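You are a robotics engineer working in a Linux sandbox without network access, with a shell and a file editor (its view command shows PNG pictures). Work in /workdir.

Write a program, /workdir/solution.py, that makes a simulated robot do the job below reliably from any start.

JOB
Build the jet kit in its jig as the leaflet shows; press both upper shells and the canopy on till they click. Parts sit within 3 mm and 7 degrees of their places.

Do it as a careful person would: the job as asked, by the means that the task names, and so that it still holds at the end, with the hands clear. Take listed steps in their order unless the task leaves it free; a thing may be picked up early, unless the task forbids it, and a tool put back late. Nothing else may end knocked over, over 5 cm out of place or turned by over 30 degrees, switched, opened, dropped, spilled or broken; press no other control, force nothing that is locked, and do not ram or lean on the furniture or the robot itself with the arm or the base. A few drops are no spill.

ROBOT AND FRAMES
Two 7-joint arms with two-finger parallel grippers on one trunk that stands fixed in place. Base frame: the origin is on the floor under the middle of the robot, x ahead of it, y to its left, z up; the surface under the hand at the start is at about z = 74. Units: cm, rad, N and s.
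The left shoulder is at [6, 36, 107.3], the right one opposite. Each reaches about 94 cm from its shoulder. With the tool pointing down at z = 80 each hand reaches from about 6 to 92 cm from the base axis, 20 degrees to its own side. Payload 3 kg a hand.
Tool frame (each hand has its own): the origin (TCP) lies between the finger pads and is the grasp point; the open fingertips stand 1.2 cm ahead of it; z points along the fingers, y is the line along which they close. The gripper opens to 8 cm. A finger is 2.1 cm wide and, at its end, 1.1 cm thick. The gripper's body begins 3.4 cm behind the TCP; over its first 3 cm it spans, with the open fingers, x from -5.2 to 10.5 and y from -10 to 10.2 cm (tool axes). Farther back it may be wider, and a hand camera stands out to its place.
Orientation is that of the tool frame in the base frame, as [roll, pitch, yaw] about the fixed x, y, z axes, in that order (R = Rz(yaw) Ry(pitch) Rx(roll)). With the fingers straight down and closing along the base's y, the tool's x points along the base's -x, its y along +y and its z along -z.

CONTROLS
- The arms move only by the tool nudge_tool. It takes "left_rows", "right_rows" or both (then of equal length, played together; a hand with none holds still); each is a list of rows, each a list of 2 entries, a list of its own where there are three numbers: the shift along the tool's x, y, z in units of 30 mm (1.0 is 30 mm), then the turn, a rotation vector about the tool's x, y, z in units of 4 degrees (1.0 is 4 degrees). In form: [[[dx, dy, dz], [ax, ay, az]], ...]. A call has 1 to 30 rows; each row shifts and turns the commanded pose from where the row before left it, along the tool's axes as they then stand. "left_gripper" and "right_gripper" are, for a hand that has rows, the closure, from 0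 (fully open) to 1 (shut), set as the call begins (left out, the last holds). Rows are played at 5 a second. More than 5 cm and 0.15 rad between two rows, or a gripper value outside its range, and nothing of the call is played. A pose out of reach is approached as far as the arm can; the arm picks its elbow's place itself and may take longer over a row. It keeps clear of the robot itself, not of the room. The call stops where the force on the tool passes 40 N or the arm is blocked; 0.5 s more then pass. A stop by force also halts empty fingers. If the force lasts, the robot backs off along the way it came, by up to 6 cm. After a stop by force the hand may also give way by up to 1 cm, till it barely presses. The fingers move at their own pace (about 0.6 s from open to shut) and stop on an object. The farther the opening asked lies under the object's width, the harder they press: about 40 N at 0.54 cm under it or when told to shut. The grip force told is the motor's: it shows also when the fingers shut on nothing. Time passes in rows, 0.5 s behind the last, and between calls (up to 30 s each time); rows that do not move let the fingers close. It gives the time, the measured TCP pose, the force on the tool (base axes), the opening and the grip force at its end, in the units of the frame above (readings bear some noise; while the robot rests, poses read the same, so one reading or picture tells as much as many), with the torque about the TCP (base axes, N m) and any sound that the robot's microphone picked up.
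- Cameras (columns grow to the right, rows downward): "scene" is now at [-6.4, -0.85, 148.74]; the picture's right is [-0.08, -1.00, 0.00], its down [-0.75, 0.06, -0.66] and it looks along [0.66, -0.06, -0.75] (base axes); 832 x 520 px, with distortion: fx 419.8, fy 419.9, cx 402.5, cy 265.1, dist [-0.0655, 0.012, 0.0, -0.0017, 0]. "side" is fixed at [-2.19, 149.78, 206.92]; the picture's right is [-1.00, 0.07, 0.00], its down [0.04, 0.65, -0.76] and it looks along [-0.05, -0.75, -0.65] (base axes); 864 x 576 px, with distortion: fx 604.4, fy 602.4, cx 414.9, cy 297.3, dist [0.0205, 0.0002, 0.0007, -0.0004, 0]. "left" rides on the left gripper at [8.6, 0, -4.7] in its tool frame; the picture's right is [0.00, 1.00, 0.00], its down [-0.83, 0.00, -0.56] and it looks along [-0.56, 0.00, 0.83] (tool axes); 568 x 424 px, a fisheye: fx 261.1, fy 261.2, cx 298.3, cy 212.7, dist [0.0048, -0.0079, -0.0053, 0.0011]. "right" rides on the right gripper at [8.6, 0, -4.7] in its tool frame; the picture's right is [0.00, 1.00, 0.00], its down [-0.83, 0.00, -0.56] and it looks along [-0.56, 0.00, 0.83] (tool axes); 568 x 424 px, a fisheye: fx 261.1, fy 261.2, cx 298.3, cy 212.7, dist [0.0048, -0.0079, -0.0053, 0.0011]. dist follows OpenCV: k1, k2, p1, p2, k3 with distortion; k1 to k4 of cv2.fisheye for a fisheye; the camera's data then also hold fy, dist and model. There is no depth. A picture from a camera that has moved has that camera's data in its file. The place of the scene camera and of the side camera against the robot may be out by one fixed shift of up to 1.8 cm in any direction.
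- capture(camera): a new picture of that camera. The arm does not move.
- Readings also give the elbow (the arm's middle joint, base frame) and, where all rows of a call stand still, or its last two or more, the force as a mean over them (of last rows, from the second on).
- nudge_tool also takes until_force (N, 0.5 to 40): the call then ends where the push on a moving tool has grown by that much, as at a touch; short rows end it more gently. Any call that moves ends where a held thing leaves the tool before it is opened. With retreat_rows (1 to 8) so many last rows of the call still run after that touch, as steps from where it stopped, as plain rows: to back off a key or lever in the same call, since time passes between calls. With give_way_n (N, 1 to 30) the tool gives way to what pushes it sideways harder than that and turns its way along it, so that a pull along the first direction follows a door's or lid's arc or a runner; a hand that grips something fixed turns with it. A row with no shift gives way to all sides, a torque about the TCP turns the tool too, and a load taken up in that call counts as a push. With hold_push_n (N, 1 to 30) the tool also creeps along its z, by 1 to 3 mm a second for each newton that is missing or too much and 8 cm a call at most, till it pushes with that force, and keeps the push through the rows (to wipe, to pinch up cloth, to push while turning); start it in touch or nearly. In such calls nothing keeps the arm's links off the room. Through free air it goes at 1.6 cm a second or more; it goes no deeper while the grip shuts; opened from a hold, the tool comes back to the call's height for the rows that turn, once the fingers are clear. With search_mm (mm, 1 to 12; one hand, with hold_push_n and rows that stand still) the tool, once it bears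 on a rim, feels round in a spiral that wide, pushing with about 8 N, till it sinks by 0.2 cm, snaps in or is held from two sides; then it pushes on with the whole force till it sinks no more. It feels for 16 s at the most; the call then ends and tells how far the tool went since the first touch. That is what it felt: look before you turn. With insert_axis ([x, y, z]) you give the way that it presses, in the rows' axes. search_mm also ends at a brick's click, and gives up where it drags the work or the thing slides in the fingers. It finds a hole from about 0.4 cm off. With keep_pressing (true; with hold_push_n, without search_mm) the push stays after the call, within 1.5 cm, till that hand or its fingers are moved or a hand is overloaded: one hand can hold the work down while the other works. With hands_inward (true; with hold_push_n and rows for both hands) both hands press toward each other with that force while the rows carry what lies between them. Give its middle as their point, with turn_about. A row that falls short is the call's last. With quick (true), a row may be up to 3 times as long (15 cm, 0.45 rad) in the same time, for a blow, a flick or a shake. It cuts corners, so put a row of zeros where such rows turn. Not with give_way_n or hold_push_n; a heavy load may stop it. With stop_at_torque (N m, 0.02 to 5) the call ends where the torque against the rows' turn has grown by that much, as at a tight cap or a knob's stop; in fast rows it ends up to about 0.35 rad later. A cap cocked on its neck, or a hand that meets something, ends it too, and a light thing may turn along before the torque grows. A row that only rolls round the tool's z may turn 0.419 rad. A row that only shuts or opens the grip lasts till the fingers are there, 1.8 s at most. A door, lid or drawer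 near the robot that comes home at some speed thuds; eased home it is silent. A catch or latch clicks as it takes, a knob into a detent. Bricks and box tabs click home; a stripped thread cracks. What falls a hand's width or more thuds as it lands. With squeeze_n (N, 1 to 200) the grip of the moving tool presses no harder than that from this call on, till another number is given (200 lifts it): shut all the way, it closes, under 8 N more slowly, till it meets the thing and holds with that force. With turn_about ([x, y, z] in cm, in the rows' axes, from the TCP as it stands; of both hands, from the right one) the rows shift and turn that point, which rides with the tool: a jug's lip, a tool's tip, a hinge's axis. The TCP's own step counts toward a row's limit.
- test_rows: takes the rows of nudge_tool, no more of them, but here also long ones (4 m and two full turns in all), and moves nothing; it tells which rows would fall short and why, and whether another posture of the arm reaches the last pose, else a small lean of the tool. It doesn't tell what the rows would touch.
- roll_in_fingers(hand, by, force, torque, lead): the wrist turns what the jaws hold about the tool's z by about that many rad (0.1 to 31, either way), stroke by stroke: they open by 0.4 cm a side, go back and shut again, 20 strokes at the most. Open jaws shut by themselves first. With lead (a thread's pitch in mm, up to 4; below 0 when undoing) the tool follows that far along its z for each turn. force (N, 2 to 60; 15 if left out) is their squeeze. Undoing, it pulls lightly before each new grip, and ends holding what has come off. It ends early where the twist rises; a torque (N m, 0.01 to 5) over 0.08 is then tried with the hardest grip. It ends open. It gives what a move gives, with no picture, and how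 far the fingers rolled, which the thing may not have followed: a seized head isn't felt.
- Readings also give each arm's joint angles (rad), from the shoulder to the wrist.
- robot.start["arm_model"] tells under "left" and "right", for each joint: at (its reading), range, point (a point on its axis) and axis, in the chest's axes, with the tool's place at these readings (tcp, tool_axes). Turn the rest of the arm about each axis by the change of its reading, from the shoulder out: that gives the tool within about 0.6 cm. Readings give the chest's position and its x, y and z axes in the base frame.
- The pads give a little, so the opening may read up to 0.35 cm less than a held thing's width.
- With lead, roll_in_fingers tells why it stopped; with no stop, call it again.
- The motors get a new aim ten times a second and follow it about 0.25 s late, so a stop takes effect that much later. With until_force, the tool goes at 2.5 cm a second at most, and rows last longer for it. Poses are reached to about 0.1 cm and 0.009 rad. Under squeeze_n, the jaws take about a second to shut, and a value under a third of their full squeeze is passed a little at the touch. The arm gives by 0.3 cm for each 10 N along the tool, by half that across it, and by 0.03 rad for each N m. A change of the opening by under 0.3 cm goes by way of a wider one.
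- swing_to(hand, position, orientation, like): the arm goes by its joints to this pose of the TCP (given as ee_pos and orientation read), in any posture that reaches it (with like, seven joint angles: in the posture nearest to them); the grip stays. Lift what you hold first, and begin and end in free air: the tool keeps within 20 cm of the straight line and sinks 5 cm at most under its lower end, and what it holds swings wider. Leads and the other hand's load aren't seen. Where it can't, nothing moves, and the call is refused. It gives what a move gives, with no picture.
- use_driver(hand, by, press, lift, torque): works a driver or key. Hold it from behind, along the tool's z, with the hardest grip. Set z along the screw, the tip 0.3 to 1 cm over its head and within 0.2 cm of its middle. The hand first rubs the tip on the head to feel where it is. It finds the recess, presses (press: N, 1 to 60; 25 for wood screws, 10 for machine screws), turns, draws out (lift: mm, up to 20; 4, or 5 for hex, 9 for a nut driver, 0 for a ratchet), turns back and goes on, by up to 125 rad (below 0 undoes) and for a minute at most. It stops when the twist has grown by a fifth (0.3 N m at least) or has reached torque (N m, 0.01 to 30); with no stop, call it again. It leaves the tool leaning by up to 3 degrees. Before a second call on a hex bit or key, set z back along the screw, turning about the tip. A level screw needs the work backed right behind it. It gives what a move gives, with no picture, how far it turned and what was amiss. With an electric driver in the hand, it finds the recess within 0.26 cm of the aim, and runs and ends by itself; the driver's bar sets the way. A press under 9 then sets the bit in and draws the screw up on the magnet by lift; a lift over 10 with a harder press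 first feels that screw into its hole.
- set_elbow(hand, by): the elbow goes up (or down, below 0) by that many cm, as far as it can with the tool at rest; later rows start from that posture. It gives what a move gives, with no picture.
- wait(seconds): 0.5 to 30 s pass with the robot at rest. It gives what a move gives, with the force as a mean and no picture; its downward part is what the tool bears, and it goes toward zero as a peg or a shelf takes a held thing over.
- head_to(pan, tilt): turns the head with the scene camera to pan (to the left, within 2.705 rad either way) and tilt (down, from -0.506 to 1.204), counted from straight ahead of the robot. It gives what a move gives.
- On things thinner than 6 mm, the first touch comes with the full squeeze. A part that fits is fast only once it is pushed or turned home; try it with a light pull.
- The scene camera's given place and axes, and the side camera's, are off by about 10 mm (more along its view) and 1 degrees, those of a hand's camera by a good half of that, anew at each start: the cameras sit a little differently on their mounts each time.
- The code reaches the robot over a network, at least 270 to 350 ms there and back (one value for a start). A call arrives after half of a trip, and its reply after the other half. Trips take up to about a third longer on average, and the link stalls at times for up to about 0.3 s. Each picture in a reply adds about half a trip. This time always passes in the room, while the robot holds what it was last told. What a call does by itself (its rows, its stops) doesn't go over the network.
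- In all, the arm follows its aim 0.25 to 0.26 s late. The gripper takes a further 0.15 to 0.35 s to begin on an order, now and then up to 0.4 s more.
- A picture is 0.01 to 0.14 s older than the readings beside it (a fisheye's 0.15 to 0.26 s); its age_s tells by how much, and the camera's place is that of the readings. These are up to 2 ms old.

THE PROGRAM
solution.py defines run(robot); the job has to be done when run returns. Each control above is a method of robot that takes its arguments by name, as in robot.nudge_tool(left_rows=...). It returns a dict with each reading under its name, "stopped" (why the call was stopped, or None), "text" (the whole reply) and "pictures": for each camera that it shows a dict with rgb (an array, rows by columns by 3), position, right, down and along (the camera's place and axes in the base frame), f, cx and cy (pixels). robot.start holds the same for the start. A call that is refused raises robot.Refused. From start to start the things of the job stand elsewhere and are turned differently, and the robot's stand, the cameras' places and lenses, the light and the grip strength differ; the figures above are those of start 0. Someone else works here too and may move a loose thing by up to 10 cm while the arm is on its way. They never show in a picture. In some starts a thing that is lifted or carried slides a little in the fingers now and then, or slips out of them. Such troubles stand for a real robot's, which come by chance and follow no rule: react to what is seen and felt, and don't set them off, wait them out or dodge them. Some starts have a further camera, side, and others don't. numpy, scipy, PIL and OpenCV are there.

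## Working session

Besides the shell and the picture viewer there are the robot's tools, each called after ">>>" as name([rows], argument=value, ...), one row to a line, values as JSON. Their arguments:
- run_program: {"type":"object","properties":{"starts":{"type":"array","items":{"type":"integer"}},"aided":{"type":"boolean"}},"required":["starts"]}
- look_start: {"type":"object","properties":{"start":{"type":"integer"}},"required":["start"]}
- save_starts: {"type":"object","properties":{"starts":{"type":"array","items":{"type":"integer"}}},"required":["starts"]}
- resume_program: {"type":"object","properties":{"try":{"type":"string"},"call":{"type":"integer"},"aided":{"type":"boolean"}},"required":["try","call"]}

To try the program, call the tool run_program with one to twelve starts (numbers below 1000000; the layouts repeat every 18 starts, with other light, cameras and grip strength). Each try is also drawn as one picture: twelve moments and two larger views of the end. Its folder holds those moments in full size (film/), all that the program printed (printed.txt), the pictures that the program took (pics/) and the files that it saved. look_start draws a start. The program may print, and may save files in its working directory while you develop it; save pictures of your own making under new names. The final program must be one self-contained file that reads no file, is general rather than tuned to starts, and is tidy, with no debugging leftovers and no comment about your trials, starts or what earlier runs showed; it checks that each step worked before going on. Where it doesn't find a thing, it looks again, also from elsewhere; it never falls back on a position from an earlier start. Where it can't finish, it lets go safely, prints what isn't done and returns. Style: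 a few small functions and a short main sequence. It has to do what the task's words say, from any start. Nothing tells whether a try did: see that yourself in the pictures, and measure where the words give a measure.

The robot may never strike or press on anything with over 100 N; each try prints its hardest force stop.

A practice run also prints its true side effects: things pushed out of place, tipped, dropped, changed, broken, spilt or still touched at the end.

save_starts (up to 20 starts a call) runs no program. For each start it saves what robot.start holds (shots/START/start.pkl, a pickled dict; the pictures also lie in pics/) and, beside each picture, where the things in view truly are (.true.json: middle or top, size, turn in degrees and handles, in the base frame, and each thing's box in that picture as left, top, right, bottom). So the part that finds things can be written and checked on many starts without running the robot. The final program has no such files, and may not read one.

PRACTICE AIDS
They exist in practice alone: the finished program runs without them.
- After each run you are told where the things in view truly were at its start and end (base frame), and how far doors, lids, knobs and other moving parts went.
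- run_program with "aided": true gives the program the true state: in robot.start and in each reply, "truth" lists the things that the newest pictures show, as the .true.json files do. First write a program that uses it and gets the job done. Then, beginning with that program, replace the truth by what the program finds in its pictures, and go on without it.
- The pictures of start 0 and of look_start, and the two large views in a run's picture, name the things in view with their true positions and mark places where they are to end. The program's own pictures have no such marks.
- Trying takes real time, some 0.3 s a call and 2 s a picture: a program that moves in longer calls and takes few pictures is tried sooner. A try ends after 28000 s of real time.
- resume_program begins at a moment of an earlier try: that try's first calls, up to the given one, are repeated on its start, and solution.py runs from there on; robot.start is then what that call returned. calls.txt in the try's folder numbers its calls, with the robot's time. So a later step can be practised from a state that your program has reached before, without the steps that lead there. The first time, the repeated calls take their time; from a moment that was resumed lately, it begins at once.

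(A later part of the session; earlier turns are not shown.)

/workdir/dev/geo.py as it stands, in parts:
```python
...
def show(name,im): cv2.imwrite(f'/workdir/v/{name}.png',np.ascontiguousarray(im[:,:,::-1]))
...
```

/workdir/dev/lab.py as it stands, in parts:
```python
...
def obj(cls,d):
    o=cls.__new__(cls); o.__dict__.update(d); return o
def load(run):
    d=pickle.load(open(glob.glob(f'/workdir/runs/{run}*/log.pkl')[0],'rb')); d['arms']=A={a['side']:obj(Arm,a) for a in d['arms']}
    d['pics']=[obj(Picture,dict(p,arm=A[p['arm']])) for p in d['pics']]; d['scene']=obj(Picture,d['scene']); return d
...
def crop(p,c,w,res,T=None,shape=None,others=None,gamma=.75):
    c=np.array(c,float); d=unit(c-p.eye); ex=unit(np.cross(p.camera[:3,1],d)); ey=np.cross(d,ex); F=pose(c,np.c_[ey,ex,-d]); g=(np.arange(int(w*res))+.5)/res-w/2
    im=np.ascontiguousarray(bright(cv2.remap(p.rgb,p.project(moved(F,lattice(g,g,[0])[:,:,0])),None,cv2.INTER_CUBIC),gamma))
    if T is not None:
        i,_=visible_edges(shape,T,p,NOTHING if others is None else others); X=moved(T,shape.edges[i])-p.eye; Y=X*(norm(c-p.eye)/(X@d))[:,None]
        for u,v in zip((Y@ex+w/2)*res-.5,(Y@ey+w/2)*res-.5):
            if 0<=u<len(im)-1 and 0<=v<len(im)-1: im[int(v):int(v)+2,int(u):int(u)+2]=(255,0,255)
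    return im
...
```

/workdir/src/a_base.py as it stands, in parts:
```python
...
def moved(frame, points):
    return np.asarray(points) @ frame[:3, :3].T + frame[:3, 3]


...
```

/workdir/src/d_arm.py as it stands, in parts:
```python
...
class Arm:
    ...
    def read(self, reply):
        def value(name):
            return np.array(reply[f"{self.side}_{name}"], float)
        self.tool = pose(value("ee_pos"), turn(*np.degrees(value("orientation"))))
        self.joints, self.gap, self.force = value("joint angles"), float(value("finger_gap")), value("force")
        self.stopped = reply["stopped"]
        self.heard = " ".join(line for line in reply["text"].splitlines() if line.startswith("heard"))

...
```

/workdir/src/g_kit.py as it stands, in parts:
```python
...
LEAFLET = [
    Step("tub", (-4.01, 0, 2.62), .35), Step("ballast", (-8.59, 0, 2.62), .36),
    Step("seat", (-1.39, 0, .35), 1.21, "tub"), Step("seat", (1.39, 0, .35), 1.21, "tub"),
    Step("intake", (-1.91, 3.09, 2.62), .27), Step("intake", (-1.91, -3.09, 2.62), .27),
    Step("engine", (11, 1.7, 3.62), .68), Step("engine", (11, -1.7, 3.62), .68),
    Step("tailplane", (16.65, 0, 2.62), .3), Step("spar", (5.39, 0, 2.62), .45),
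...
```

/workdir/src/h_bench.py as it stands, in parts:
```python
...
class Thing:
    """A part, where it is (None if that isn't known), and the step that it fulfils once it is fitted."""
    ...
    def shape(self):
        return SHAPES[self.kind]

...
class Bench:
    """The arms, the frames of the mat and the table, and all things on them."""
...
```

```bash
cd /workdir; cat src/j_plan.py src/k_act.py src/m_main.py dev/debug.py mk.sh
```

```text
# ---------------------------------------------------------------- choosing grips and places

@dataclass
class Plan:
    """An arm and a grip that take a part from a start to a goal, and the shift from there to where its last stroke begins."""
    arm: Arm
    grip: Grip
    start: np.ndarray
    goal: np.ndarray
    stroke: np.ndarray
    cost: float = 0

    def stations(self):
        taken, left = self.start @ self.grip.tool, self.goal @ self.grip.tool
        return [taken, left, shifted(left, self.stroke), shifted(taken, 5 * UP), shifted(left, self.stroke + 3 * UP)]


def families(kind, start, goal):
    """The grips, in lists of like ones, with which the tool points down both at a start and at a goal."""
    for same, pinch, lean in itertools.product(symmetries(kind), PINCHES[kind], range(0, 360, 6)):
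        downward = -np.array([(start @ same)[2, :3], goal[2, :3]]) @ pinch.axes(lean)[:, 2]
        if downward.min() > .45:
            for family in grips(kind, pinch, lean):
                yield start @ same, family, 4 * (1 - downward).sum()


def tightness(bench, plan, clouds):
    """A cost for the lack of room round the hand at both ends of a plan; infinite where it does not fit."""
    (taken, left, begun, *_), width, cost = plan.stations(), plan.grip.width, 0
    for tool, cloud, play, least in ((left, clouds[1], 0, .08), (taken, clouds[0], LEAST_PLAY, .12), (begun, clouds[1], 0, .1),
                                     (left, clouds[1], LEAST_PLAY, 0)):
        room = bench.room(tool, hand_boxes(width, width + play), cloud, .6)
        if room < least:
            return np.inf
        cost += .2 / (room + .05) - .2 / .65
    return cost


def best_plan(bench, thing, start, goal, stroke=UP):
    """The easiest way to take a thing from one pose to another in one grip, or None."""
    choices, plans = list(families(thing.kind, start, goal)), []
    for arm in bench.arms if choices else ():
        stations = [Plan(arm, family[0], begin, goal, stroke).stations() for begin, family, _ in choices]
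        strains = arm.postures(np.reshape(stations, (-1, 4, 4)))[1].reshape(len(choices), -1).max(1)
        plans += [Plan(arm, grip, begin, goal, stroke, strain + leaning + grip.cost)
                  for strain, (begin, family, leaning) in zip(strains, choices) if strain < np.inf for grip in family]
    cloud, best, least = bench.obstacles(thing), None, np.inf
    offsets = [cloud - moved(end, PINCHES[thing.kind][0].middle) for end in (start, goal)]
    clouds = [cloud[(norm(offset, axis=1) < 20) & (offset[:, 2] > -2.5 - norm(offset, axis=1) / 3)] for offset in offsets]
    for plan in sorted(plans, key=lambda plan: plan.cost):
        if plan.cost < least:
            plan.cost += tightness(bench, plan, clouds)
        if plan.cost < least and np.isfinite(plan.arm.postures(plan.stations())[1]).all():
            best, least = plan, plan.cost
    return best


def fitting_plan(bench, thing, start, step):
    goal = bench.place(step)
    return best_plan(bench, thing, start, goal, -goal[:3, :3] @ step.way * (step.depth + 1))


def open_places(bench, thing, start, rest):
    """Poses on the mat where a part can lie in a rest, clear of other things and of the jet to be; the handiest first."""
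    taken = np.vstack([other.cloud for other in bench.known(thing)]
                      + [moved(bench.place(step), SHAPES[step.kind].cloud) for step in LEAFLET if "wing" not in step.kind])
    origin, size = MAT_CORNERS[0] - 12, (np.ptp(MAT_CORNERS, axis=0) + 24) / CELL
    free = within(MAT_CORNERS, origin + CELL * lattice(*map(np.arange, size)), 1 - thing.shape.radius / 2.2).astype(np.uint8)
    free[tuple(np.clip((moved(inv(bench.mat), taken)[:, :2] - origin) / CELL, 0, size - 1).astype(int).T)] = 0
    room, now, found = cv2.distanceTransform(free, cv2.DIST_L2, 3) * CELL, inv(bench.mat) @ start, []
    spots = lattice(*(np.arange(low + 2, high - 1.9) for low, high in MAT_CORNERS.T), [0]).reshape(-1, 3)
    handy = moved(inv(bench.mat), (55, 0, 75))
    rest = shifted(rest, -moved(rest, thing.shape.centre) * (1, 1, 0))
    heading = Rotation.from_matrix(now[:3, :3] @ rest[:3, :3].T).as_quat()
    for yaw in range(-180, 180, 30):
        axes = turn(z=yaw + np.degrees(2 * np.arctan2(heading[2], heading[3])))
        outline = spread_out(moved(rest, thing.shape.edges), 80) @ axes.T
        least = room[tuple((((spots[:, None] + outline)[..., :2] - origin) / CELL).astype(int).T)].min(0)
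        costs = (2 / np.clip(least, .1, 4) + abs(yaw) / 150 + norm(spots - handy, axis=1) / 20
                 + norm(spots - moved(now, thing.shape.centre), axis=1) / 25)
        for _ in range(4):
            best = np.where(least > .8, costs, np.inf).argmin()
            if least[best] > .8:
                found.append((costs[best], bench.mat @ pose(spots[best], axes) @ rest))
            least[norm(spots - spots[best], axis=1) < 8] = 0
    return [where for _, where in sorted(found, key=lambda entry: entry[0])]


def interim_plan(bench, thing, start, step, moves=3):
    """The first of a few moves that leave a part on the mat so that it can be fitted from there, or None."""
    if not best_plan(bench, thing, start, start) or not fitting_plan(bench, thing, bench.place(step), step):
        return None
    upright, *others = rests(thing.kind)
    tries = [(upright, tilt) for tilt in ((0, 8, 16) if start[2, 2] < .7 else (0,)) if start[2, 2] > -.5]
    if start[2, 2] < .7 and moves > 1:
        tries += [(rest, 12) for rest in others if rest[2, 2] > start[2, 2] + .5]
        tries += [(max(others, key=lambda rest: rest[2, :3] @ start[2, :3]), 0)]
    for rest, tilt in tries:
        found = []
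        for goal in open_places(bench, thing, start, rest)[:24]:
            plan = len(found) < (4 if rest is upright else 1) and best_plan(bench, thing, start, tipped_back(thing, start, goal, tilt))
            sequel = plan and (fitting_plan(bench, thing, goal, step) if rest is upright else
                               interim_plan(bench, thing, goal, step, moves - 1))
            if sequel:
                plan.cost += sequel.cost + norm(goal[:3, 3] - start[:3, 3]) / 20
                found.append(plan)
        if found:
            return min(found, key=lambda plan: plan.cost)
    return None


def tipped_back(thing, start, goal, angle):
    """A resting pose tipped a little toward the way that the thing lies now, so that the hand has less far to turn."""
    axis = unit(np.cross(goal[:3, :3] @ start[2, :3], UP))
    tipped = pose(goal[:3, 3], Rotation.from_rotvec(np.radians(angle) * axis).as_matrix() @ goal[:3, :3])
    return shifted(tipped, UP * (moved(goal, thing.shape.corners)[:, 2].min() - moved(tipped, thing.shape.corners)[:, 2].min()))


# ---------------------------------------------------------------- handling parts

def widest_opening(bench, thing, tool, width, plays):
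    """The widest of some openings for which the fingers have room."""
    cloud = bench.obstacles(thing)
    rooms = [bench.room(tool, hand_boxes(width, width + play), cloud, .35) for play in plays]
    return min(width + plays[int(np.argmax(np.array(rooms) > rooms[-1] - .03))], FULL_OPENING)


def grasp(bench, thing, plan):
    """Bring the open fingers round a thing and close them on it."""
    arm, width, tool = plan.arm, plan.grip.width, plan.start @ plan.grip.tool
    opening = widest_opening(bench, thing, tool, width, (2, 1.5, 1.1, LEAST_PLAY))
    depth = FINGERTIP - moved(inv(tool), thing.cloud[norm(thing.cloud - tool[:3, 3], axis=1) < 4])[:, 2].min() + .5
    bench.travel(arm, tool @ pose((0, 0, -depth - 1.5)), opening=opening)
    arm.home_in(tool @ pose((0, 0, -depth)))
    if arm.feel(tool[:3, 2] * depth, 5, .3) and (tool - arm.tool)[:3, 3] @ tool[:3, 2] > .25:
        raise Trouble(f"the fingers met something on their way round the {thing.kind}")
    if not arm.stopped:
        arm.home_in(tool)
    arm.set_fingers(0, squeeze_n=SQUEEZE.get(thing.kind, 15))
    note("gap", thing.kind, round(arm.gap - width, 2), arm.force, difference(tool, arm.tool))
    if not max(width - (1 if thing.kind == "canopy" else .5), .12) < arm.gap < width + .3:
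        arm.set_fingers(opening)
        raise Trouble(f"the fingers did not close on the {thing.kind}")


def pick(bench, thing, plan):
    """Take a part up, and measure it in the fingers."""
    arm = plan.arm
    grasp(bench, thing, plan)
    error = difference(plan.start @ plan.grip.tool, arm.tool) * (1, 0, 1, 0, 1, 0)
    arm.load, arm.held = thing, inv(plan.grip.tool @ twist(error))
    out = -plan.start[:3, :3] @ thing.step.way * (thing.step.depth + .5) if thing.step else 0
    thing.step, lifted = None, shifted(arm.aim, out)
    if not arm.follow(between(arm.aim, lifted, 8) * bool(np.any(out)) + between(lifted, shifted(lifted, 3 * UP), 4)):
        raise Trouble(f"the {thing.kind} did not come up: {arm.stopped}")
    measure_held(bench, arm, arm.picture())


def release(bench, arm):
    """Open the fingers as far as there is room, and draw the hand clear."""
    thing, width = arm.load, arm.gap
    thing.where, arm.load = arm.tool @ arm.held, None
    arm.set_fingers(widest_opening(bench, thing, arm.tool, width + .1, (1.4, .9, .6, .35)))
    raised = shifted(arm.aim, 1.2 * UP)
    arm.follow(between(arm.aim, raised, 3) + between(raised, raised @ pose((0, 0, -3)), 3))


def put_down(bench, arm, goal):
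    """Carry the held part to a pose, lower it till it touches, and let it go."""
    bench.travel(arm, shifted(goal, 1.2 * UP) @ inv(arm.held))
    if not arm.feel(-2 * UP, 2, .12):
        raise Trouble(f"the {arm.load.kind} found nothing to stand on")
    release(bench, arm)


def rub(arm, way, size):
    """Press lightly along a way and rub in a figure of eight, so that a part that stands on a rim slips in."""
    axis = arm.aim[:3, :3].T @ way
    first = unit(np.cross(axis, (.6, .8, 0) if abs(axis[2]) > .5 else (0, 0, 1)))
    turns = np.linspace(0, 2 * np.pi, 21)[1:, None]
    path = size * (np.sin(2 * turns) * first + np.sin(turns) * np.cross(axis, first))
    arm.follow([arm.aim @ pose(point) for point in path], rest=0, hold_push_n=4, insert_axis=axis.tolist())
    arm.aim = arm.tool


def ease_in(arm, step, place):
    """Feel the held part into its place; a shell or the canopy is pressed till it clicks."""
    way, goal, clicked = place[:3, :3] @ step.way, place @ inv(arm.held), False

    def short():
        return (goal - arm.tool)[:3, 3] @ way
    arm.home_in(shifted(goal, -way * (step.depth + .3)), arm.load.shape.radius)
    for size in (.15, .15, .25, .25, .35, .45, .55):
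        arm.feel(way * (short() + .5), 3)
        note("touch", step.kind, difference(place, arm.tool @ arm.held), arm.heard, arm.force)
        if step.clicks and "snap" not in arm.heard and short() < .33:
            arm.feel(way * .9, 12, .1)
            note("press", step.kind, difference(place, arm.tool @ arm.held), arm.heard, arm.force)
        if "snap" in arm.heard or (not step.clicks and short() < min(.2, .45 * step.depth)):
            return
        rub(arm, way, size)
        note("rub", size, difference(place, arm.tool @ arm.held), arm.heard, arm.force)
        if "snap" in arm.heard:
            return
    arm.glide(shifted(goal, -way * (step.depth + 1)), .5)
    raise Trouble(f"the {step.kind} does not go in")


def insert(bench, plan, step):
    """Carry the held part to its place, measure both once more, put it in and let go."""
    arm = plan.arm
    bench.travel(arm, shifted(plan.goal, plan.stroke + .5 * UP) @ inv(arm.held))
    picture = arm.picture()
    measure_held(bench, arm, picture)
    before = bench.place(step)
    support = measure_fitted(bench, bench.host(step), [picture], (.08, .08, .005, .05, .05, .3))
    note("host", support, difference(before, bench.place(step)))
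    ease_in(arm, step, bench.place(step))
    release(bench, arm)


def recover(bench):
    """After a mishap: put back what a hand still holds, and lift the hands clear."""
    for arm in bench.arms:
        if arm.load:
            arm.load.where = arm.tool @ arm.held
            arm.load = None
        if arm.tool[2, 3] < bench.mat[2, 3] + 12:
            arm.set_fingers(min(arm.gap + .8, FULL_OPENING))
            arm.glide(arm.aim @ pose((0, 0, -4)), 1)


# ---------------------------------------------------------------- the job

def move(bench, thing, plan):
    pick(bench, thing, plan)
    put_down(bench, plan.arm, plan.goal)


def set_aside(bench, thing):
    """Move a loose part to an open place on the mat."""
    locate(bench, thing)
    plan = interim_plan(bench, thing, thing.where, next(step for step in LEAFLET if step.kind == thing.kind))
    if plan is None:
        pull_mat(bench, f"the {thing.kind} cannot be moved out of the way")
    else:
        move(bench, thing, plan)


def make_way(bench, step):
    """Move loose parts from under and beside the places that are filled from a step on; True if there were none."""
    if step.kind not in ("tailplane", "spar"):
        return True
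    outline = KDTree(moved(bench.place(step), SHAPES[step.kind].cloud)[:, :2])
    blocking = [thing for thing in bench.loose() if thing.kind != step.kind and outline.query(thing.cloud[:, :2])[0].min() < .4]
    if blocking:
        set_aside(bench, blocking[0])
    return not blocking


def pull_mat(bench, reason):
    raise Trouble(reason)


def attempt(bench, thing, step):
    """One move toward fitting a part; True once it is seen to sit in its place."""
    if not make_way(bench, step):
        return False
    locate(bench, thing)
    plan = fitting_plan(bench, thing, thing.where, step)
    if plan is None:
        plan = interim_plan(bench, thing, thing.where, step)
        if plan is None:
            pull_mat(bench, f"no grip takes the {thing.kind} to its place")
        else:
            note("via", plan)
            move(bench, thing, plan)
        return False
    note("plan", plan)
    pick(bench, thing, plan)
    insert(bench, plan, step)
    return sits_in_place(bench, thing, step)


def fit(bench, step):
    thing = next(thing for thing in bench.parts if thing.kind == step.kind and not thing.step)
    for _ in range(8):
        try:
            if attempt(bench, thing, step):
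                thing.step = step
                return
        except Trouble as trouble:
            print(f"Trying again: {trouble}.")
            recover(bench)
    raise Trouble(f"the {step.kind} could not be fitted")


def run(robot):
    bench = Bench(robot)
    try:
        survey(bench)
        for step in LEAFLET:
            fit(bench, step)
    except Trouble as trouble:
        missing = [thing.kind for thing in bench.parts if not thing.step]
        print(f"Stopped: {trouble}. Not fitted: {', '.join(missing) or 'nothing'}.")
    for arm in bench.arms:
        bench.park(arm)


# ---- development only
import pickle, time, os
np.set_printoptions(precision=2, suppress=True, linewidth=200)
DBG = dict(calls=0, pics=0, truth=None, bench=None, t=0)
def fmt(x):
    if isinstance(x, Match): return f"q{x.quality:.2f}"
    if isinstance(x, Plan):
        a, g = x.stations()[:2]; f = lambda T: f"{np.degrees(np.arccos(-T[2,2])):.0f}"
        return f"{x.arm.side} w{x.grip.width:.1f} tcp{x.grip.tool[:3,3]} lean{f(a)}/{f(g)} c{x.cost:.1f} from{moved(inv(DBG['bench'].mat),x.start[:3,3]).round(1)}"
    if isinstance(x, np.ndarray) and x.shape == (6,): return "[" + " ".join(f"{v:.2f}" for v in x[:3]) + "|" + " ".join(f"{v:.1f}" for v in np.degrees(x[3:])) + "]"
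    if isinstance(x, np.ndarray) and x.shape == (3,): return "(" + " ".join(f"{v:.1f}" for v in x) + ")"
    if isinstance(x, float): return f"{x:.2f}"
    return str(x)
def note(*a): print(f"{DBG['calls']}", *map(fmt, a), flush=True)
class Spy:
    def __init__(s, r): s.r = r; s.start = r.start; s.Refused = r.Refused
    def __getattr__(s, n):
        f = getattr(s.r, n)
        def g(**k):
            r = f(**k); DBG['calls'] += 1
            if n == 'capture': DBG['pics'] += 1
            if r.get('truth'): DBG['truth'] = r['truth']
            t = r['text']
            if 'heard' in t and 'snap' not in t: note('HEARD', [l for l in t.splitlines() if 'heard' in l])
            if r.get('stopped') and 'until_force' not in k: note('STOP', n, r['stopped'], t.split('time_s')[0][:300])
            return r
        return g
def freeze(b):
    arms = [{k: v for k, v in vars(a).items() if k not in ('robot', 'load')} for a in b.arms]
    th = lambda t: (t.kind, t.where, LEAFLET.index(t.step) if t.step else None)
    return dict(arms=arms, mat=b.mat, table=b.table, things=[th(t) for t in [b.fixtures, b.hull, *b.parts]], calls=DBG['calls'])
def thaw(robot, d):
    b = _Bench.__new__(_Bench); b.robot = robot; b.arms = []
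    for a in d['arms']:
        o = Arm.__new__(Arm); o.__dict__.update(a, robot=robot, load=None); b.arms.append(o)
    b.mat, b.table = d['mat'], d['table']
    b.fixtures, b.hull, *b.parts = [Thing(k, w, None if i is None else LEAFLET[i]) for k, w, i in d['things']]
    DBG['calls'] = d['calls']; return b
_fit, _survey, _run, _Bench, _sits, _picture = fit, survey, run, Bench, sits_in_place, Arm.picture
TRUE = {'nose ballast': 'ballast', 'cockpit tub': 'tub', 'ejection seat': 'seat', 'air intake': 'intake', 'spar carrier': 'spar', 'jet engine': 'engine',
        'exhaust nozzle': 'nozzle', 'tail fin': 'fin', 'starboard kit wing': 'starboard wing', 'port kit wing': 'port wing'}
def true_offset(thing):
    c = moved(thing.where, (thing.shape.corners.min(0) + thing.shape.corners.max(0)) / 2)
    T = [t for t in DBG['truth'] or [] if TRUE.get(t['name'], t['name']) == thing.kind]
    if not T: return ''
    t = min(T, key=lambda t: norm(np.array(t['centre']) - c)); b = DBG['bench']
    return f"true-est {b.mat[:3,:3].T @ (np.array(t['centre']) - c)} yaw{t['yaw']} tilt{t['tilt']}"
def picture(arm):
    p = _picture(arm); b = DBG['bench']
    pickle.dump(dict(pic={k: v for k, v in vars(p).items() if k not in ('arm',)}, side=arm.side, state=freeze(b), held=arm.held, load=arm.load and b.parts.index(arm.load)), open(f"p{DBG['calls']:04d}.pkl", 'wb'))
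    return p
Arm.picture = picture
def sits_in_place(b, thing, step):
    ok = _sits(b, thing, step); note('=>', 'OK' if ok else 'NOT', step.kind, true_offset(thing), f"cpu{time.process_time():.0f} real{time.time()-DBG['t']:.0f}"); return ok
def fit(b, step):
    i = LEAFLET.index(step)
    if any(t.step is step for t in b.parts): return
    if i >= STOP_AT: raise Trouble('dev stop')
    pickle.dump(freeze(b), open(f's{i:02d}.pkl', 'wb')); note('---', i, step.kind); _fit(b, step)
def survey(b):
    if RESUME: return
    _survey(b); note('mat', b.mat[:3, 3].round(2).tolist(), difference(b.mat, b.hull.where), 'missing', [t.kind for t in b.parts if t.where is None])
def run(robot):
    global Bench
    DBG['t'] = time.time(); robot = Spy(robot)
    b = DBG['bench'] = thaw(robot, pickle.load(open(RESUME, 'rb'))) if RESUME else _Bench(robot)
    Bench = lambda r: b
    try: _run(robot)
    finally: note('end', f"pics{DBG['pics']} cpu{time.process_time():.0f} real{time.time()-DBG['t']:.0f}")
#!/bin/bash
# mk.sh [stop_at] [resume.pkl]
cd /workdir; cat src/[a-z]_*.py dev/debug.py > solution.py; echo "STOP_AT, RESUME = ${1:-99}, '${2:-}'" >> solution.py; python3 -c "import ast;ast.parse(open('solution.py').read())"
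```

```bash
cd /workdir; cat runs/023_start0/printed.txt; cat dev/lab.py; cat /tmp/t2.py; ls /tmp/*.pkl; df -h . | tail -1; du -sh runs
```

```text
44 mat [65.53, 0.04, 75.0] [0.01 -0.02 -0.03|0.0 0.0 0.0] missing ['seat']
44 --- 0 tub
50 close tub q0.31
50 plan left w5.5 tcp[-0.  -0.   2.1] lean0/0 c1.8 from[ 14.4 -19.   -1. ]
63 gap tub -0.15 (-0.4 -0.2 -0.1) [0.01 -0.02 0.04|-0.2 -0.4 0.4]
65 held tub q0.29 q0.29 [-0.06 0.09 0.00|1.6 0.1 0.3] [-0.07 0.11 -0.01|2.5 0.2 0.3]
67 held tub q0.27 q0.39 [-0.04 -0.14 -0.00|-4.9 1.2 0.6] [-0.03 -0.88 -0.32|-10.8 1.6 1.2]
67 host 0.50 [0.04 -0.08 0.01|-0.0 0.0 -0.1]
69 touch tub [0.06 0.07 0.11|0.1 -0.1 0.0]  (-0.4 0.2 0.0)
77 sits tub q0.22 q0.23
77 misfit tub [0.05 -0.01 0.11|-1.6 -0.2 -0.7]
77 => OK tub true-est [-0.06  0.49  0.1 ] yaw-91.0 tilt15 cpu92 real192
77 --- 1 ballast
83 close ballast q0.41
83 plan left w1.7 tcp[0.17 0.   2.37] lean6/6 c3.0 from[-39.1  -9.   -1. ]
96 gap ballast -0.01 (0.4 0.2 0.1) [0.03 -0.06 0.06|-0.5 0.1 -0.0]
98 held ballast q0.54 q0.57 [0.08 0.01 0.03|0.0 0.4 -0.0] [-0.03 0.00 0.17|-0.0 -0.5 0.0]
100 held ballast q0.52 q0.69 [-0.21 -0.00 -0.01|0.0 1.8 0.1] [-0.40 0.00 0.08|-0.1 8.2 0.1]
100 host 0.53 [-0.00 0.00 0.00|-0.0 0.0 -0.0]
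106 touch ballast [0.05 -0.07 0.50|-0.0 0.0 -0.1]  (0.0 -0.5 0.3)
107 rub 0.15 [-0.27 -0.05 0.25|0.2 0.1 -0.0]  (-1.4 5.9 5.0)
108 touch ballast [-0.20 0.00 0.28|0.2 0.3 0.1]  (0.2 2.9 1.5)
109 rub 0.15 [-0.05 -0.01 -0.00|0.2 0.2 -0.2]  (-2.0 4.0 3.8)
110 touch ballast [-0.01 0.01 -0.04|0.2 0.0 -0.3]  (0.1 0.7 0.1)
118 sits ballast q0.47 q0.47
118 misfit ballast [0.00 0.03 0.01|0.7 0.4 -0.0]
118 => OK ballast true-est [-0.01 -0.07 -0.11] yaw90.0 tilt0 cpu102 real258
118 --- 2 seat
124 close seat q0.53
124 plan right w1.4 tcp[0.38 0.   2.83] lean0/2 c2.1 from[  8.2 -18.3  -1. ]
133 gap seat -0.04 (-0.4 0.2 -0.3) [0.02 0.00 -0.02|0.1 0.0 -0.1]
135 held seat q0.53 q0.60 [-0.20 -0.06 0.06|-0.7 0.7 -0.3] [-0.31 -0.06 0.06|-0.7 8.9 -0.2]
137 held seat q0.46 q0.46 [0.03 0.02 -0.01|0.2 -0.1 0.0] [0.15 0.00 -0.05|-0.0 -12.4 -0.2]
137 host 0.27 [0.01 0.14 0.00|0.0 -0.0 0.1]
143 touch seat [0.01 0.10 0.82|0.2 -0.2 0.1]  (0.0 0.1 1.1)
144 rub 0.15 [-0.04 0.04 0.65|0.2 0.0 0.2]  (-0.3 -0.1 3.5)
145 touch seat [-0.07 0.05 0.68|0.2 -0.1 0.2]  (0.7 0.2 2.0)
146 rub 0.15 [0.08 0.09 0.48|0.2 0.0 0.1]  (0.3 0.0 4.2)
147 touch seat [0.06 0.15 0.48|0.1 -0.1 0.2]  (0.0 -0.5 1.6)
148 rub 0.25 [0.03 -0.04 0.21|0.0 -0.1 0.3]  (-3.6 -1.5 4.3)
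149 touch seat [-0.01 -0.05 0.20|0.1 -0.1 0.2]  (-1.6 0.5 0.9)
157 sits seat q0.31 q0.24
157 misfit seat [0.16 -0.04 -0.02|-1.3 -0.6 -1.3]
157 => OK seat true-est [-0.05  0.05 -0.05] yaw-90.0 tilt0 cpu113 real327
157 --- 3 seat
197 wide seat q0.20
205 close seat q0.33
Trying again: no grip takes the seat to its place.
213 close seat q0.29
Trying again: no grip takes the seat to its place.
221 close seat q0.28
Trying again: no grip takes the seat to its place.
229 close seat q0.29
Trying again: no grip takes the seat to its place.
237 close seat q0.29
Trying again: no grip takes the seat to its place.
245 close seat q0.29
Trying again: no grip takes the seat to its place.
253 close seat q0.29
Trying again: no grip takes the seat to its place.
261 close seat q0.31
Trying again: no grip takes the seat to its place.
Stopped: the seat could not be fitted. Not fitted: seat, intake, intake, engine, engine, tailplane, spar, front shell, rear shell, fin, fin, canopy, nozzle, nozzle, nose cone, starboard wing, port wing.
266 end pics85 cpu155 real510
Traceback (most recent call last):
  File "solution.py", line 1802, in run
    try: _run(robot)
         ~~~~^^^^^^^
  File "solution.py", line 1732, in run
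    bench.park(arm)
    ~~~~~~~~~~^^^^^
  File "solution.py", line 1191, in park
    arm.follow(paced([arm.aim, arc[0]]) + paced(arc[:30]))
    ~~~~~~~~~~^^^^^^^^^^^^^^^^^^^^^^^^^^^^^^^^^^^^^^^^^^^^
  File "solution.py", line 646, in follow
    lag = difference(path[-1], self.tool)
                     ~~~~^^^^
IndexError: list index out of range
import sys,glob,pickle,time,json,os
sys.path.insert(0,'/workdir/dev')
for _f in sorted(glob.glob('/workdir/src/[a-y]_*.py')): exec(compile(open(_f).read(),_f,'exec'))
def note(*a): pass
from geo import show,grid,ruler,bright
np.set_printoptions(precision=2,suppress=True,linewidth=170)
def obj(cls,d):
    o=cls.__new__(cls); o.__dict__.update(d); return o
def load(run):
    d=pickle.load(open(glob.glob(f'/workdir/runs/{run}*/log.pkl')[0],'rb')); d['arms']=A={a['side']:obj(Arm,a) for a in d['arms']}
    d['pics']=[obj(Picture,dict(p,arm=A[p['arm']])) for p in d['pics']]; d['scene']=obj(Picture,d['scene']); return d
def mosaic(pics,mat,x0,x1,y0,y1,res,z=0,pw=12):
    xs,ys=np.arange(x0,x1,1/res),np.arange(y0,y1,1/res); acc=0;W=1e-30
    for p in pics:
        v,s=p.plan_view(mat,xs,ys,z); e=moved(inv(mat),p.eye); w=s*(1+((xs[:,None]-e[0])**2+(ys-e[1])**2)/e[2]**2)**-pw
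        acc=acc+v*w[...,None]; W=W+w
    return np.ascontiguousarray((acc/W[...,None]).astype(np.uint8).transpose(1,0,2)[::-1])
NAME={'nose ballast':'ballast','cockpit tub':'tub','ejection seat':'seat','air intake':'intake','spar carrier':'spar','tailplane':'tailplane'}
def crop(p,c,w,res,T=None,shape=None,others=None,gamma=.75):
    c=np.array(c,float); d=unit(c-p.eye); ex=unit(np.cross(p.camera[:3,1],d)); ey=np.cross(d,ex); F=pose(c,np.c_[ey,ex,-d]); g=(np.arange(int(w*res))+.5)/res-w/2
    im=np.ascontiguousarray(bright(cv2.remap(p.rgb,p.project(moved(F,lattice(g,g,[0])[:,:,0])),None,cv2.INTER_CUBIC),gamma))
    if T is not None:
        i,_=visible_edges(shape,T,p,NOTHING if others is None else others); X=moved(T,shape.edges[i])-p.eye; Y=X*(norm(c-p.eye)/(X@d))[:,None]
        for u,v in zip((Y@ex+w/2)*res-.5,(Y@ey+w/2)*res-.5):
            if 0<=u<len(im)-1 and 0<=v<len(im)-1: im[int(v):int(v)+2,int(u):int(u)+2]=(255,0,255)
    return im
def rpy(T): return Rotation.from_matrix(T[:3,:3]).as_euler('xyz',degrees=True)
def true_pose(t):
    s=SHAPES[NAME[t['name']]]; R=turn(z=t['yaw']); return pose(np.array(t['centre'])-R@((s.corners.min(0)+s.corners.max(0))/2),R)
def groups(d):
    G={}
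    for p in d['pics']:
        if p.tag!='s': G.setdefault(id(p.tag),(p.tag,[]))[1].append(p)
    return list(G.values())
RUNS=(18,19,21,22,24,25,27,28,31,35)
def old(p):
    C=p.camera; return dict(rgb=p.rgb,position=C[:3,3],right=C[:3,0],down=C[:3,1],along=C[:3,2],f=p.focal[0],fy=p.focal[1],cx=p.centre[0],cy=p.centre[1],dist=p.dist,model='fisheye',gap=p.gap)
def multifit(build,par,inst,dof=(0,1,5),its=2,step=.15):
    """inst: [(T,pics)]; joint fit of the dimensions over all instances"""
    import mesh as M
    names=list(par); par=dict(par); inst=[[T,[old(p) for p in P]] for T,P in inst]; dof=list(dof); k=len(dof)
    for R in (4,3,2,2)[-its-1:]:
        me=M.Mesh(build(**par),step); dP=[me.pts(np.vstack([v for v,f in build(**{**par,n:par[n]+.01})]))-me.P for n in names]; rows=[]
        for j,(T,L) in enumerate(inst):
            for p in L:
                i,sil=me.visible(moved(inv(T),p['position'])); X=moved(T,me.P[i]); ok=M.free(p,M.proj(p,X)); i=i[ok];X=X[ok]
                if len(i)<3: continue
                uv,n,g,d,G,sc=M.profiles(p,X,me.T[i]@T[:3,:3].T,R); gl=g@T[:3,:3]; J=np.zeros((len(i),len(names)+k*len(inst)))
                J[:,:len(names)]=np.stack([(gl*q[i]).sum(1)*100 for q in dP],1); J[:,len(names)+k*j:][:,:k]=np.c_[gl,np.cross(me.P[i],gl)][:,dof]
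                rows.append((J,*M.peaks(G,d),np.minimum(sc*me.len[i]/3,1)))
        J,D,S,w=map(np.concatenate,zip(*rows)); x,H,sup=M.solve(J,D,S,w,np.eye(J.shape[1])*100,np.geomspace(R*.45,.6,8))
        for n,v in zip(names,x): par[n]+=v
        for j,it in enumerate(inst): e=np.zeros(6); e[dof]=x[len(names)+k*j:][:k]; it[0]=it[0]@twist(e)
    sd=np.sqrt(np.diag(inv(H+np.eye(len(H))))); print(len(inst),'sup %.2f'%sup,', '.join(f'{n}={par[n]:.2f}'+('?' if s>.015 else '') for n,s in zip(names,sd)))
    return par,[T for T,_ in inst]
LAID=[('engine',(11.17,-11,1.0)),('engine',(20.97,-11,1.0)),('nozzle',(27.84,-12.47,1.1)),('nozzle',(33.64,-12.47,1.1)),('fin',(41.28,-8.15,0)),('fin',(41.28,-12.95,0)),('starboard wing',(39.83,.5,1.74)),('port wing',(29.83,13,1.74)),('nose cone',(-15.5,-13.03,1.72)),('hull',(0,0,0))]
def exact(d):
    m=d['mat']; return pose((round((m[0,3]-.5)/5)*5+.5,round(m[1,3]/5)*5,75),turn(z=-90))
def nearby(P,c,r=19): return [p for p in P if norm((p.eye-c)[:2])<r and p.shows(p.project(np.array([c])))[0]]
def hull_pose(d):
    P=[p for p in d['pics'] if p.tag=='s']; return exact(d)
def laid_cloud(): return np.vstack([moved(pose(a),SHAPES[k].cloud) for k,a in LAID]+[SHAPES['fixtures'].cloud])
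def best_views(P,c,n=4):
    Q=[p for p in P if p.shows(p.project(np.array([c])))[0]]; return sorted(Q,key=lambda p:norm(p.eye-c))[:n]
class Fake:
    def __init__(s,n): s.start=pickle.load(open(f'/workdir/shots/{n%18}/start.pkl','rb'))
OFFS={0:(0,0),1:(10,10),2:(-5,-5),3:(-15,5),4:(-10,15),5:(-5,5),6:(0,10),7:(-10,0),8:(0,10),9:(10,0),10:(-20,10),11:(0,0),12:(-10,5),13:(-20,15),14:(10,10),15:(-15,5),16:(0,10),17:(10,0)}
def fake_bench(n,found):
    b=Bench(Fake(n)); dx,dy=OFFS[n%18]; b.mat=b.table=pose((65.5+dx,dy,75),turn(z=-90)); b.fixtures.where=b.hull.where=b.mat
    found=list(found)+[(k,b.mat@pose(a)) for k,A in CRADLES.items() for a in A if k!='hull' and k not in [f[0] for f in found]]
    for k,w in found: next(t for t in b.parts if t.kind==k and t.where is None).where=w
    return b
def describe(b,p):
    a,g=p.stations()[:2]; f=lambda T:f'{np.degrees(np.arccos(-T[2,2])):.0f}'; cl=None
    return f"{p.arm.side[0]} w{p.grip.width:.1f} c{p.grip.cost:.1f} lean{f(a)}/{f(g)}"
exec(open('/workdir/dev/lab.py').read())
for r in map(int,sys.argv[1:]):
    b=fake_bench(r,pickle.load(open(f'/tmp/found{r}.pkl','rb'))); t0=time.time(); o=f'== {r%18} {OFFS[r%18]}'
    for t in b.parts:
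        if t.kind in('ballast','tub') and t.where[2,2]<.8: t.where=pose(t.centre*(1,1,0)+UP*b.ground(t.centre),turn(z=rpy(t.where)[2]))
    for st in LEAFLET:
        t=next(t for t in b.parts if t.kind==st.kind and not t.step)
        if st.kind=='tailplane':
            rs=next(t for t in b.parts if t.kind=='rear shell'); ss=next(s for s in LEAFLET if s.kind=='rear shell'); t1=time.time(); p=interim_plan(b,rs,rs.where,ss)
            o+=f' | ASIDE {time.time()-t1:.0f}s '+(describe(b,p)+f' {(inv(b.mat)@p.goal)[:2,3].round(1)} {rpy(inv(b.mat)@p.goal)[2]:.0f}' if p else 'NONE')
            if p: rs.where=p.goal
        t1=time.time(); p=fitting_plan(b,t,t.where,st)
        if p is None:
            q=interim_plan(b,t,t.where,st); o+=f' | {st.kind} @{moved(inv(b.mat),t.centre).round()} VIA {time.time()-t1:.0f}s '+(describe(b,q) if q else 'NONE')
        else:
            cl=b.obstacles(t); rm=min(b.room(T,hand_boxes(p.grip.width,p.grip.width+pl),cl,.6) for T,pl in zip(p.stations(),(.7,.25,0)))
            if len(sys.argv)==2 or rm<.16 or p.stations()[0][2,2]>-.9: o+=f' | {st.kind} {describe(b,p)} r{rm:.2f}'
        t.where=b.place(st); t.step=st
    print(o,f'{time.time()-t0:.0f}s',flush=True)
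/tmp/S.pkl
/tmp/found18.pkl
/tmp/found19.pkl
/tmp/found21.pkl
/tmp/found22.pkl
/tmp/found24.pkl
/tmp/found25.pkl
/tmp/found27.pkl
/tmp/found28.pkl
/tmp/found31.pkl
/tmp/found35.pkl
/dev/vda        252G  2.8G   79G   4% /
1.1G	runs
```

```bash
cd /workdir; ls runs/023_start0 | tr '\n' ' '; cat >> dev/lab.py <<'E'
def loadp(f):
    d=pickle.load(open(f,'rb')); s=d['state']; b=Bench.__new__(Bench); b.arms=[obj(Arm,dict(a,load=None)) for a in s['arms']]; b.mat,b.table=s['mat'],s['table']
    b.fixtures,b.hull,*b.parts=[Thing(k,w,None if i is None else LEAFLET[i]) for k,w,i in s['things']]
    for k,v in s.get('extra',{}).items(): setattr(b,k,v)
    a=next(a for a in b.arms if a.side==d['side']); a.load=None if d['load'] is None else b.parts[d['load']]
    p=obj(Picture,dict(d['pic'],arm=a)); p.bench=b; p.n=int(f[-8:-4]); return p
def pics(run,a=0,z=99999): return [loadp(f) for f in sorted(glob.glob(f'/workdir/runs/{run}*/p[0-9]*.pkl')) if a<=int(f[-8:-4])<=z]
def loads(run,i):
    s=pickle.load(open(glob.glob(f'/workdir/runs/{run}*/s{i:02d}.pkl')[0],'rb')); b=Bench.__new__(Bench); b.arms=[obj(Arm,dict(a,load=None)) for a in s['arms']]; b.mat,b.table=s['mat'],s['table']
    b.fixtures,b.hull,*b.parts=[Thing(k,w,None if i is None else LEAFLET[i]) for k,w,i in s['things']]
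    for k,v in s.get('extra',{}).items(): setattr(b,k,v)
    return b
E
cat > /tmp/a.py <<'E'
exec(open('/workdir/dev/lab.py').read())
P=pics('023',45,77); print([p.n for p in P])
ims=[]
for p in P:
    b=p.bench; t=b.parts[0]
    T=p.tool@p.arm.held if p.arm.load else t.where
    ims.append(crop(p,moved(T,t.shape.centre),9,40,T,t.shape))
show('a',np.vstack([np.hstack(ims[:4]),np.hstack(ims[4:8])]))
E
OMP_NUM_THREADS=1 python3 /tmp/a.py
```

```text
calls.txt film film.png p0008.pkl p0010.pkl p0012.pkl p0014.pkl p0016.pkl p0018.pkl p0020.pkl p0022.pkl p0024.pkl p0028.pkl p0030.pkl p0032.pkl p0034.pkl p0036.pkl p0038.pkl p0040.pkl p0042.pkl p0044.pkl p0046.pkl p0048.pkl p0050.pkl p0065.pkl p0067.pkl p0073.pkl p0075.pkl p0077.pkl p0079.pkl p0081.pkl p0083.pkl p0098.pkl p0100.pkl p0114.pkl p0116.pkl p0118.pkl p0120.pkl p0122.pkl p0124.pkl p0135.pkl p0137.pkl p0153.pkl p0155.pkl p0157.pkl p0161.pkl p0163.pkl p0165.pkl p0167.pkl p0169.pkl p0171.pkl p0173.pkl p0175.pkl p0177.pkl p0181.pkl p0183.pkl p0185.pkl p0187.pkl p0189.pkl p0191.pkl p0193.pkl p0195.pkl p0197.pkl p0201.pkl p0203.pkl p0205.pkl p0209.pkl p0211.pkl p0213.pkl p0217.pkl p0219.pkl p0221.pkl p0225.pkl p0227.pkl p0229.pkl p0233.pkl p0235.pkl p0237.pkl p0241.pkl p0243.pkl p0245.pkl p0249.pkl p0251.pkl p0253.pkl p0257.pkl p0259.pkl p0261.pkl pics printed.txt s00.pkl s01.pkl s02.pkl s03.pkl solution.py [46, 48, 50, 65, 67, 73, 75, 77]
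```

View /workdir/v/a.png

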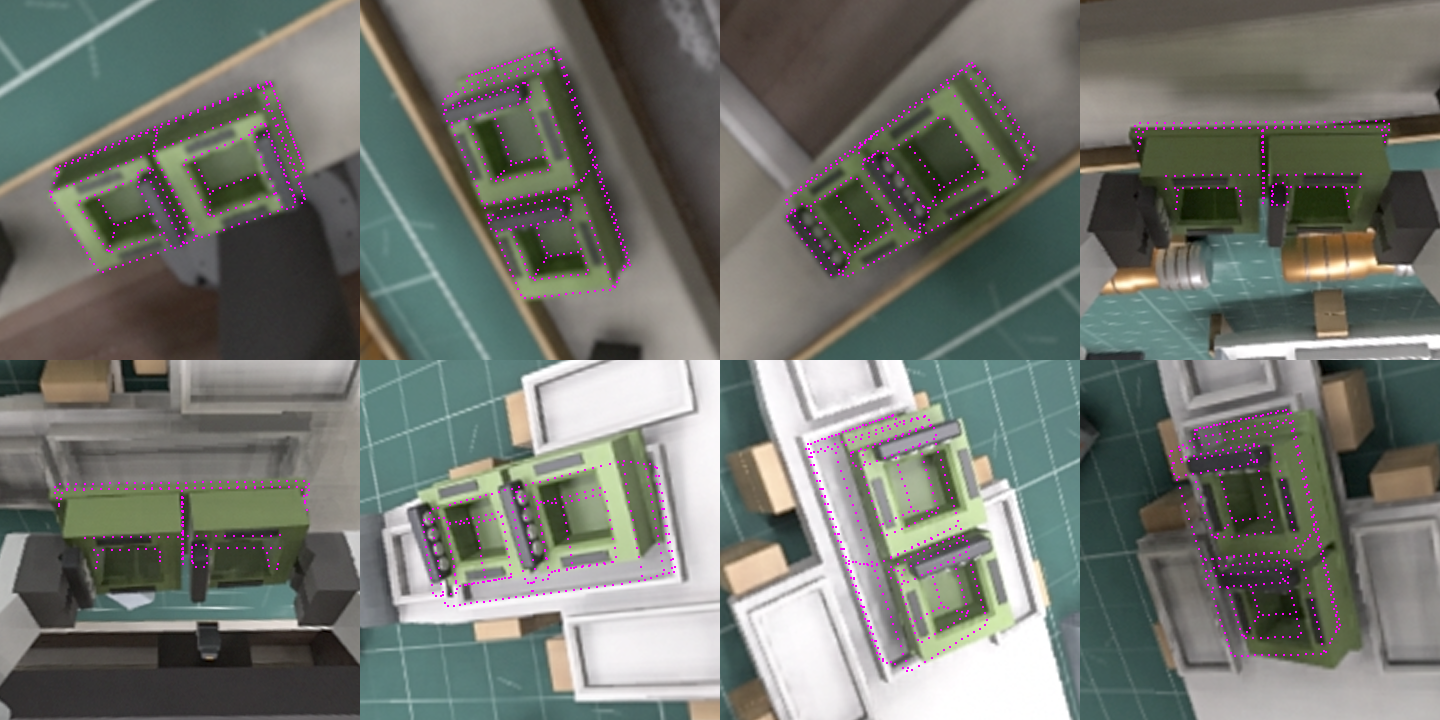

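```bash
cd /workdir; cat > /tmp/a.py <<'E'
exec(open('/workdir/dev/lab.py').read())
rows=[]
for ns,w in (((65,67),8),((98,100),4.5),((135,137),5.5)):
    P=[pics('023',n,n)[0] for n in ns]; H=P[0].arm.held; t=P[0].arm.load
    a=[crop(p,moved(p.tool@H,t.shape.centre),w,360/w) for p in P]
    o=crop(P[0],moved(P[0].tool@H,t.shape.centre),w,360/w,P[0].tool@H,t.shape)
    g=[cv2.cvtColor(x,cv2.COLOR_RGB2GRAY) for x in a]
    rows.append(np.hstack([o,*a,np.dstack([g[0],g[1],g[1]])]))
show('a',np.vstack(rows))
E
OMP_NUM_THREADS=1 python3 /tmp/a.py
```

```text
(no output)
```

View /workdir/v/a.png

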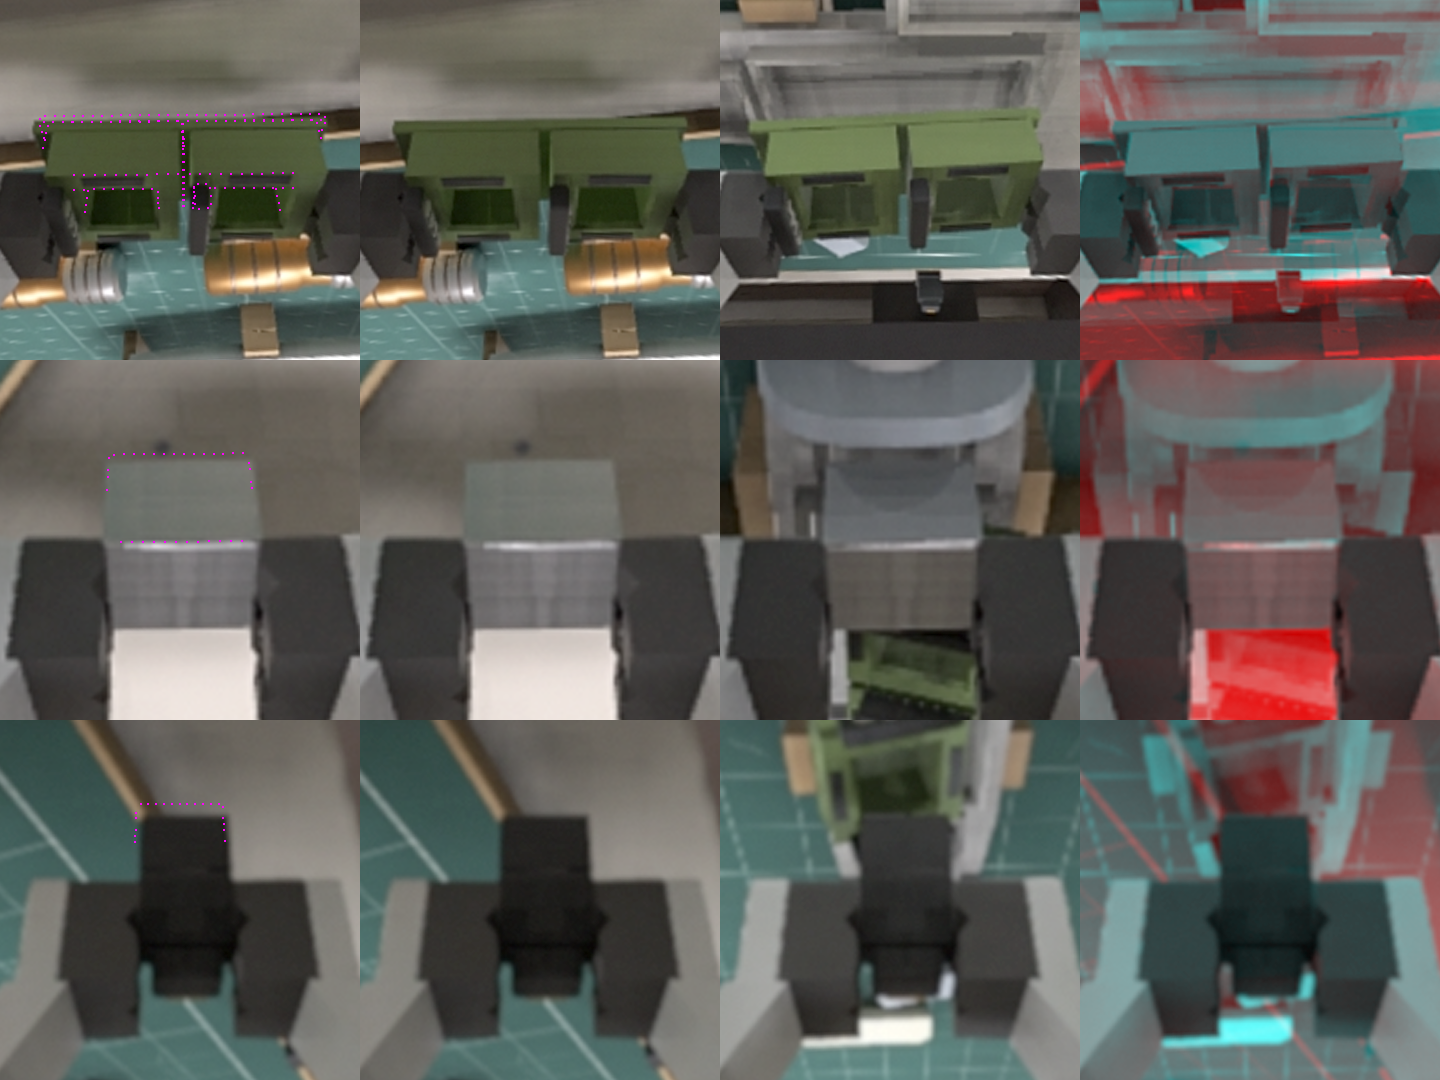

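```bash
cd /workdir; cat > /tmp/a.py <<'E'
exec(open('/workdir/dev/lab.py').read())
rows=[]
for n in (98,135):
    p=pics('023',n,n)[0]; im=p.rgb.copy(); im[p.open_view==0,0]=160; print(p.gap)
    rows.append(np.hstack([p.rgb,im]))
show('a',np.vstack(rows))
E
OMP_NUM_THREADS=1 python3 /tmp/a.py
```

```text
1.72
1.32
```

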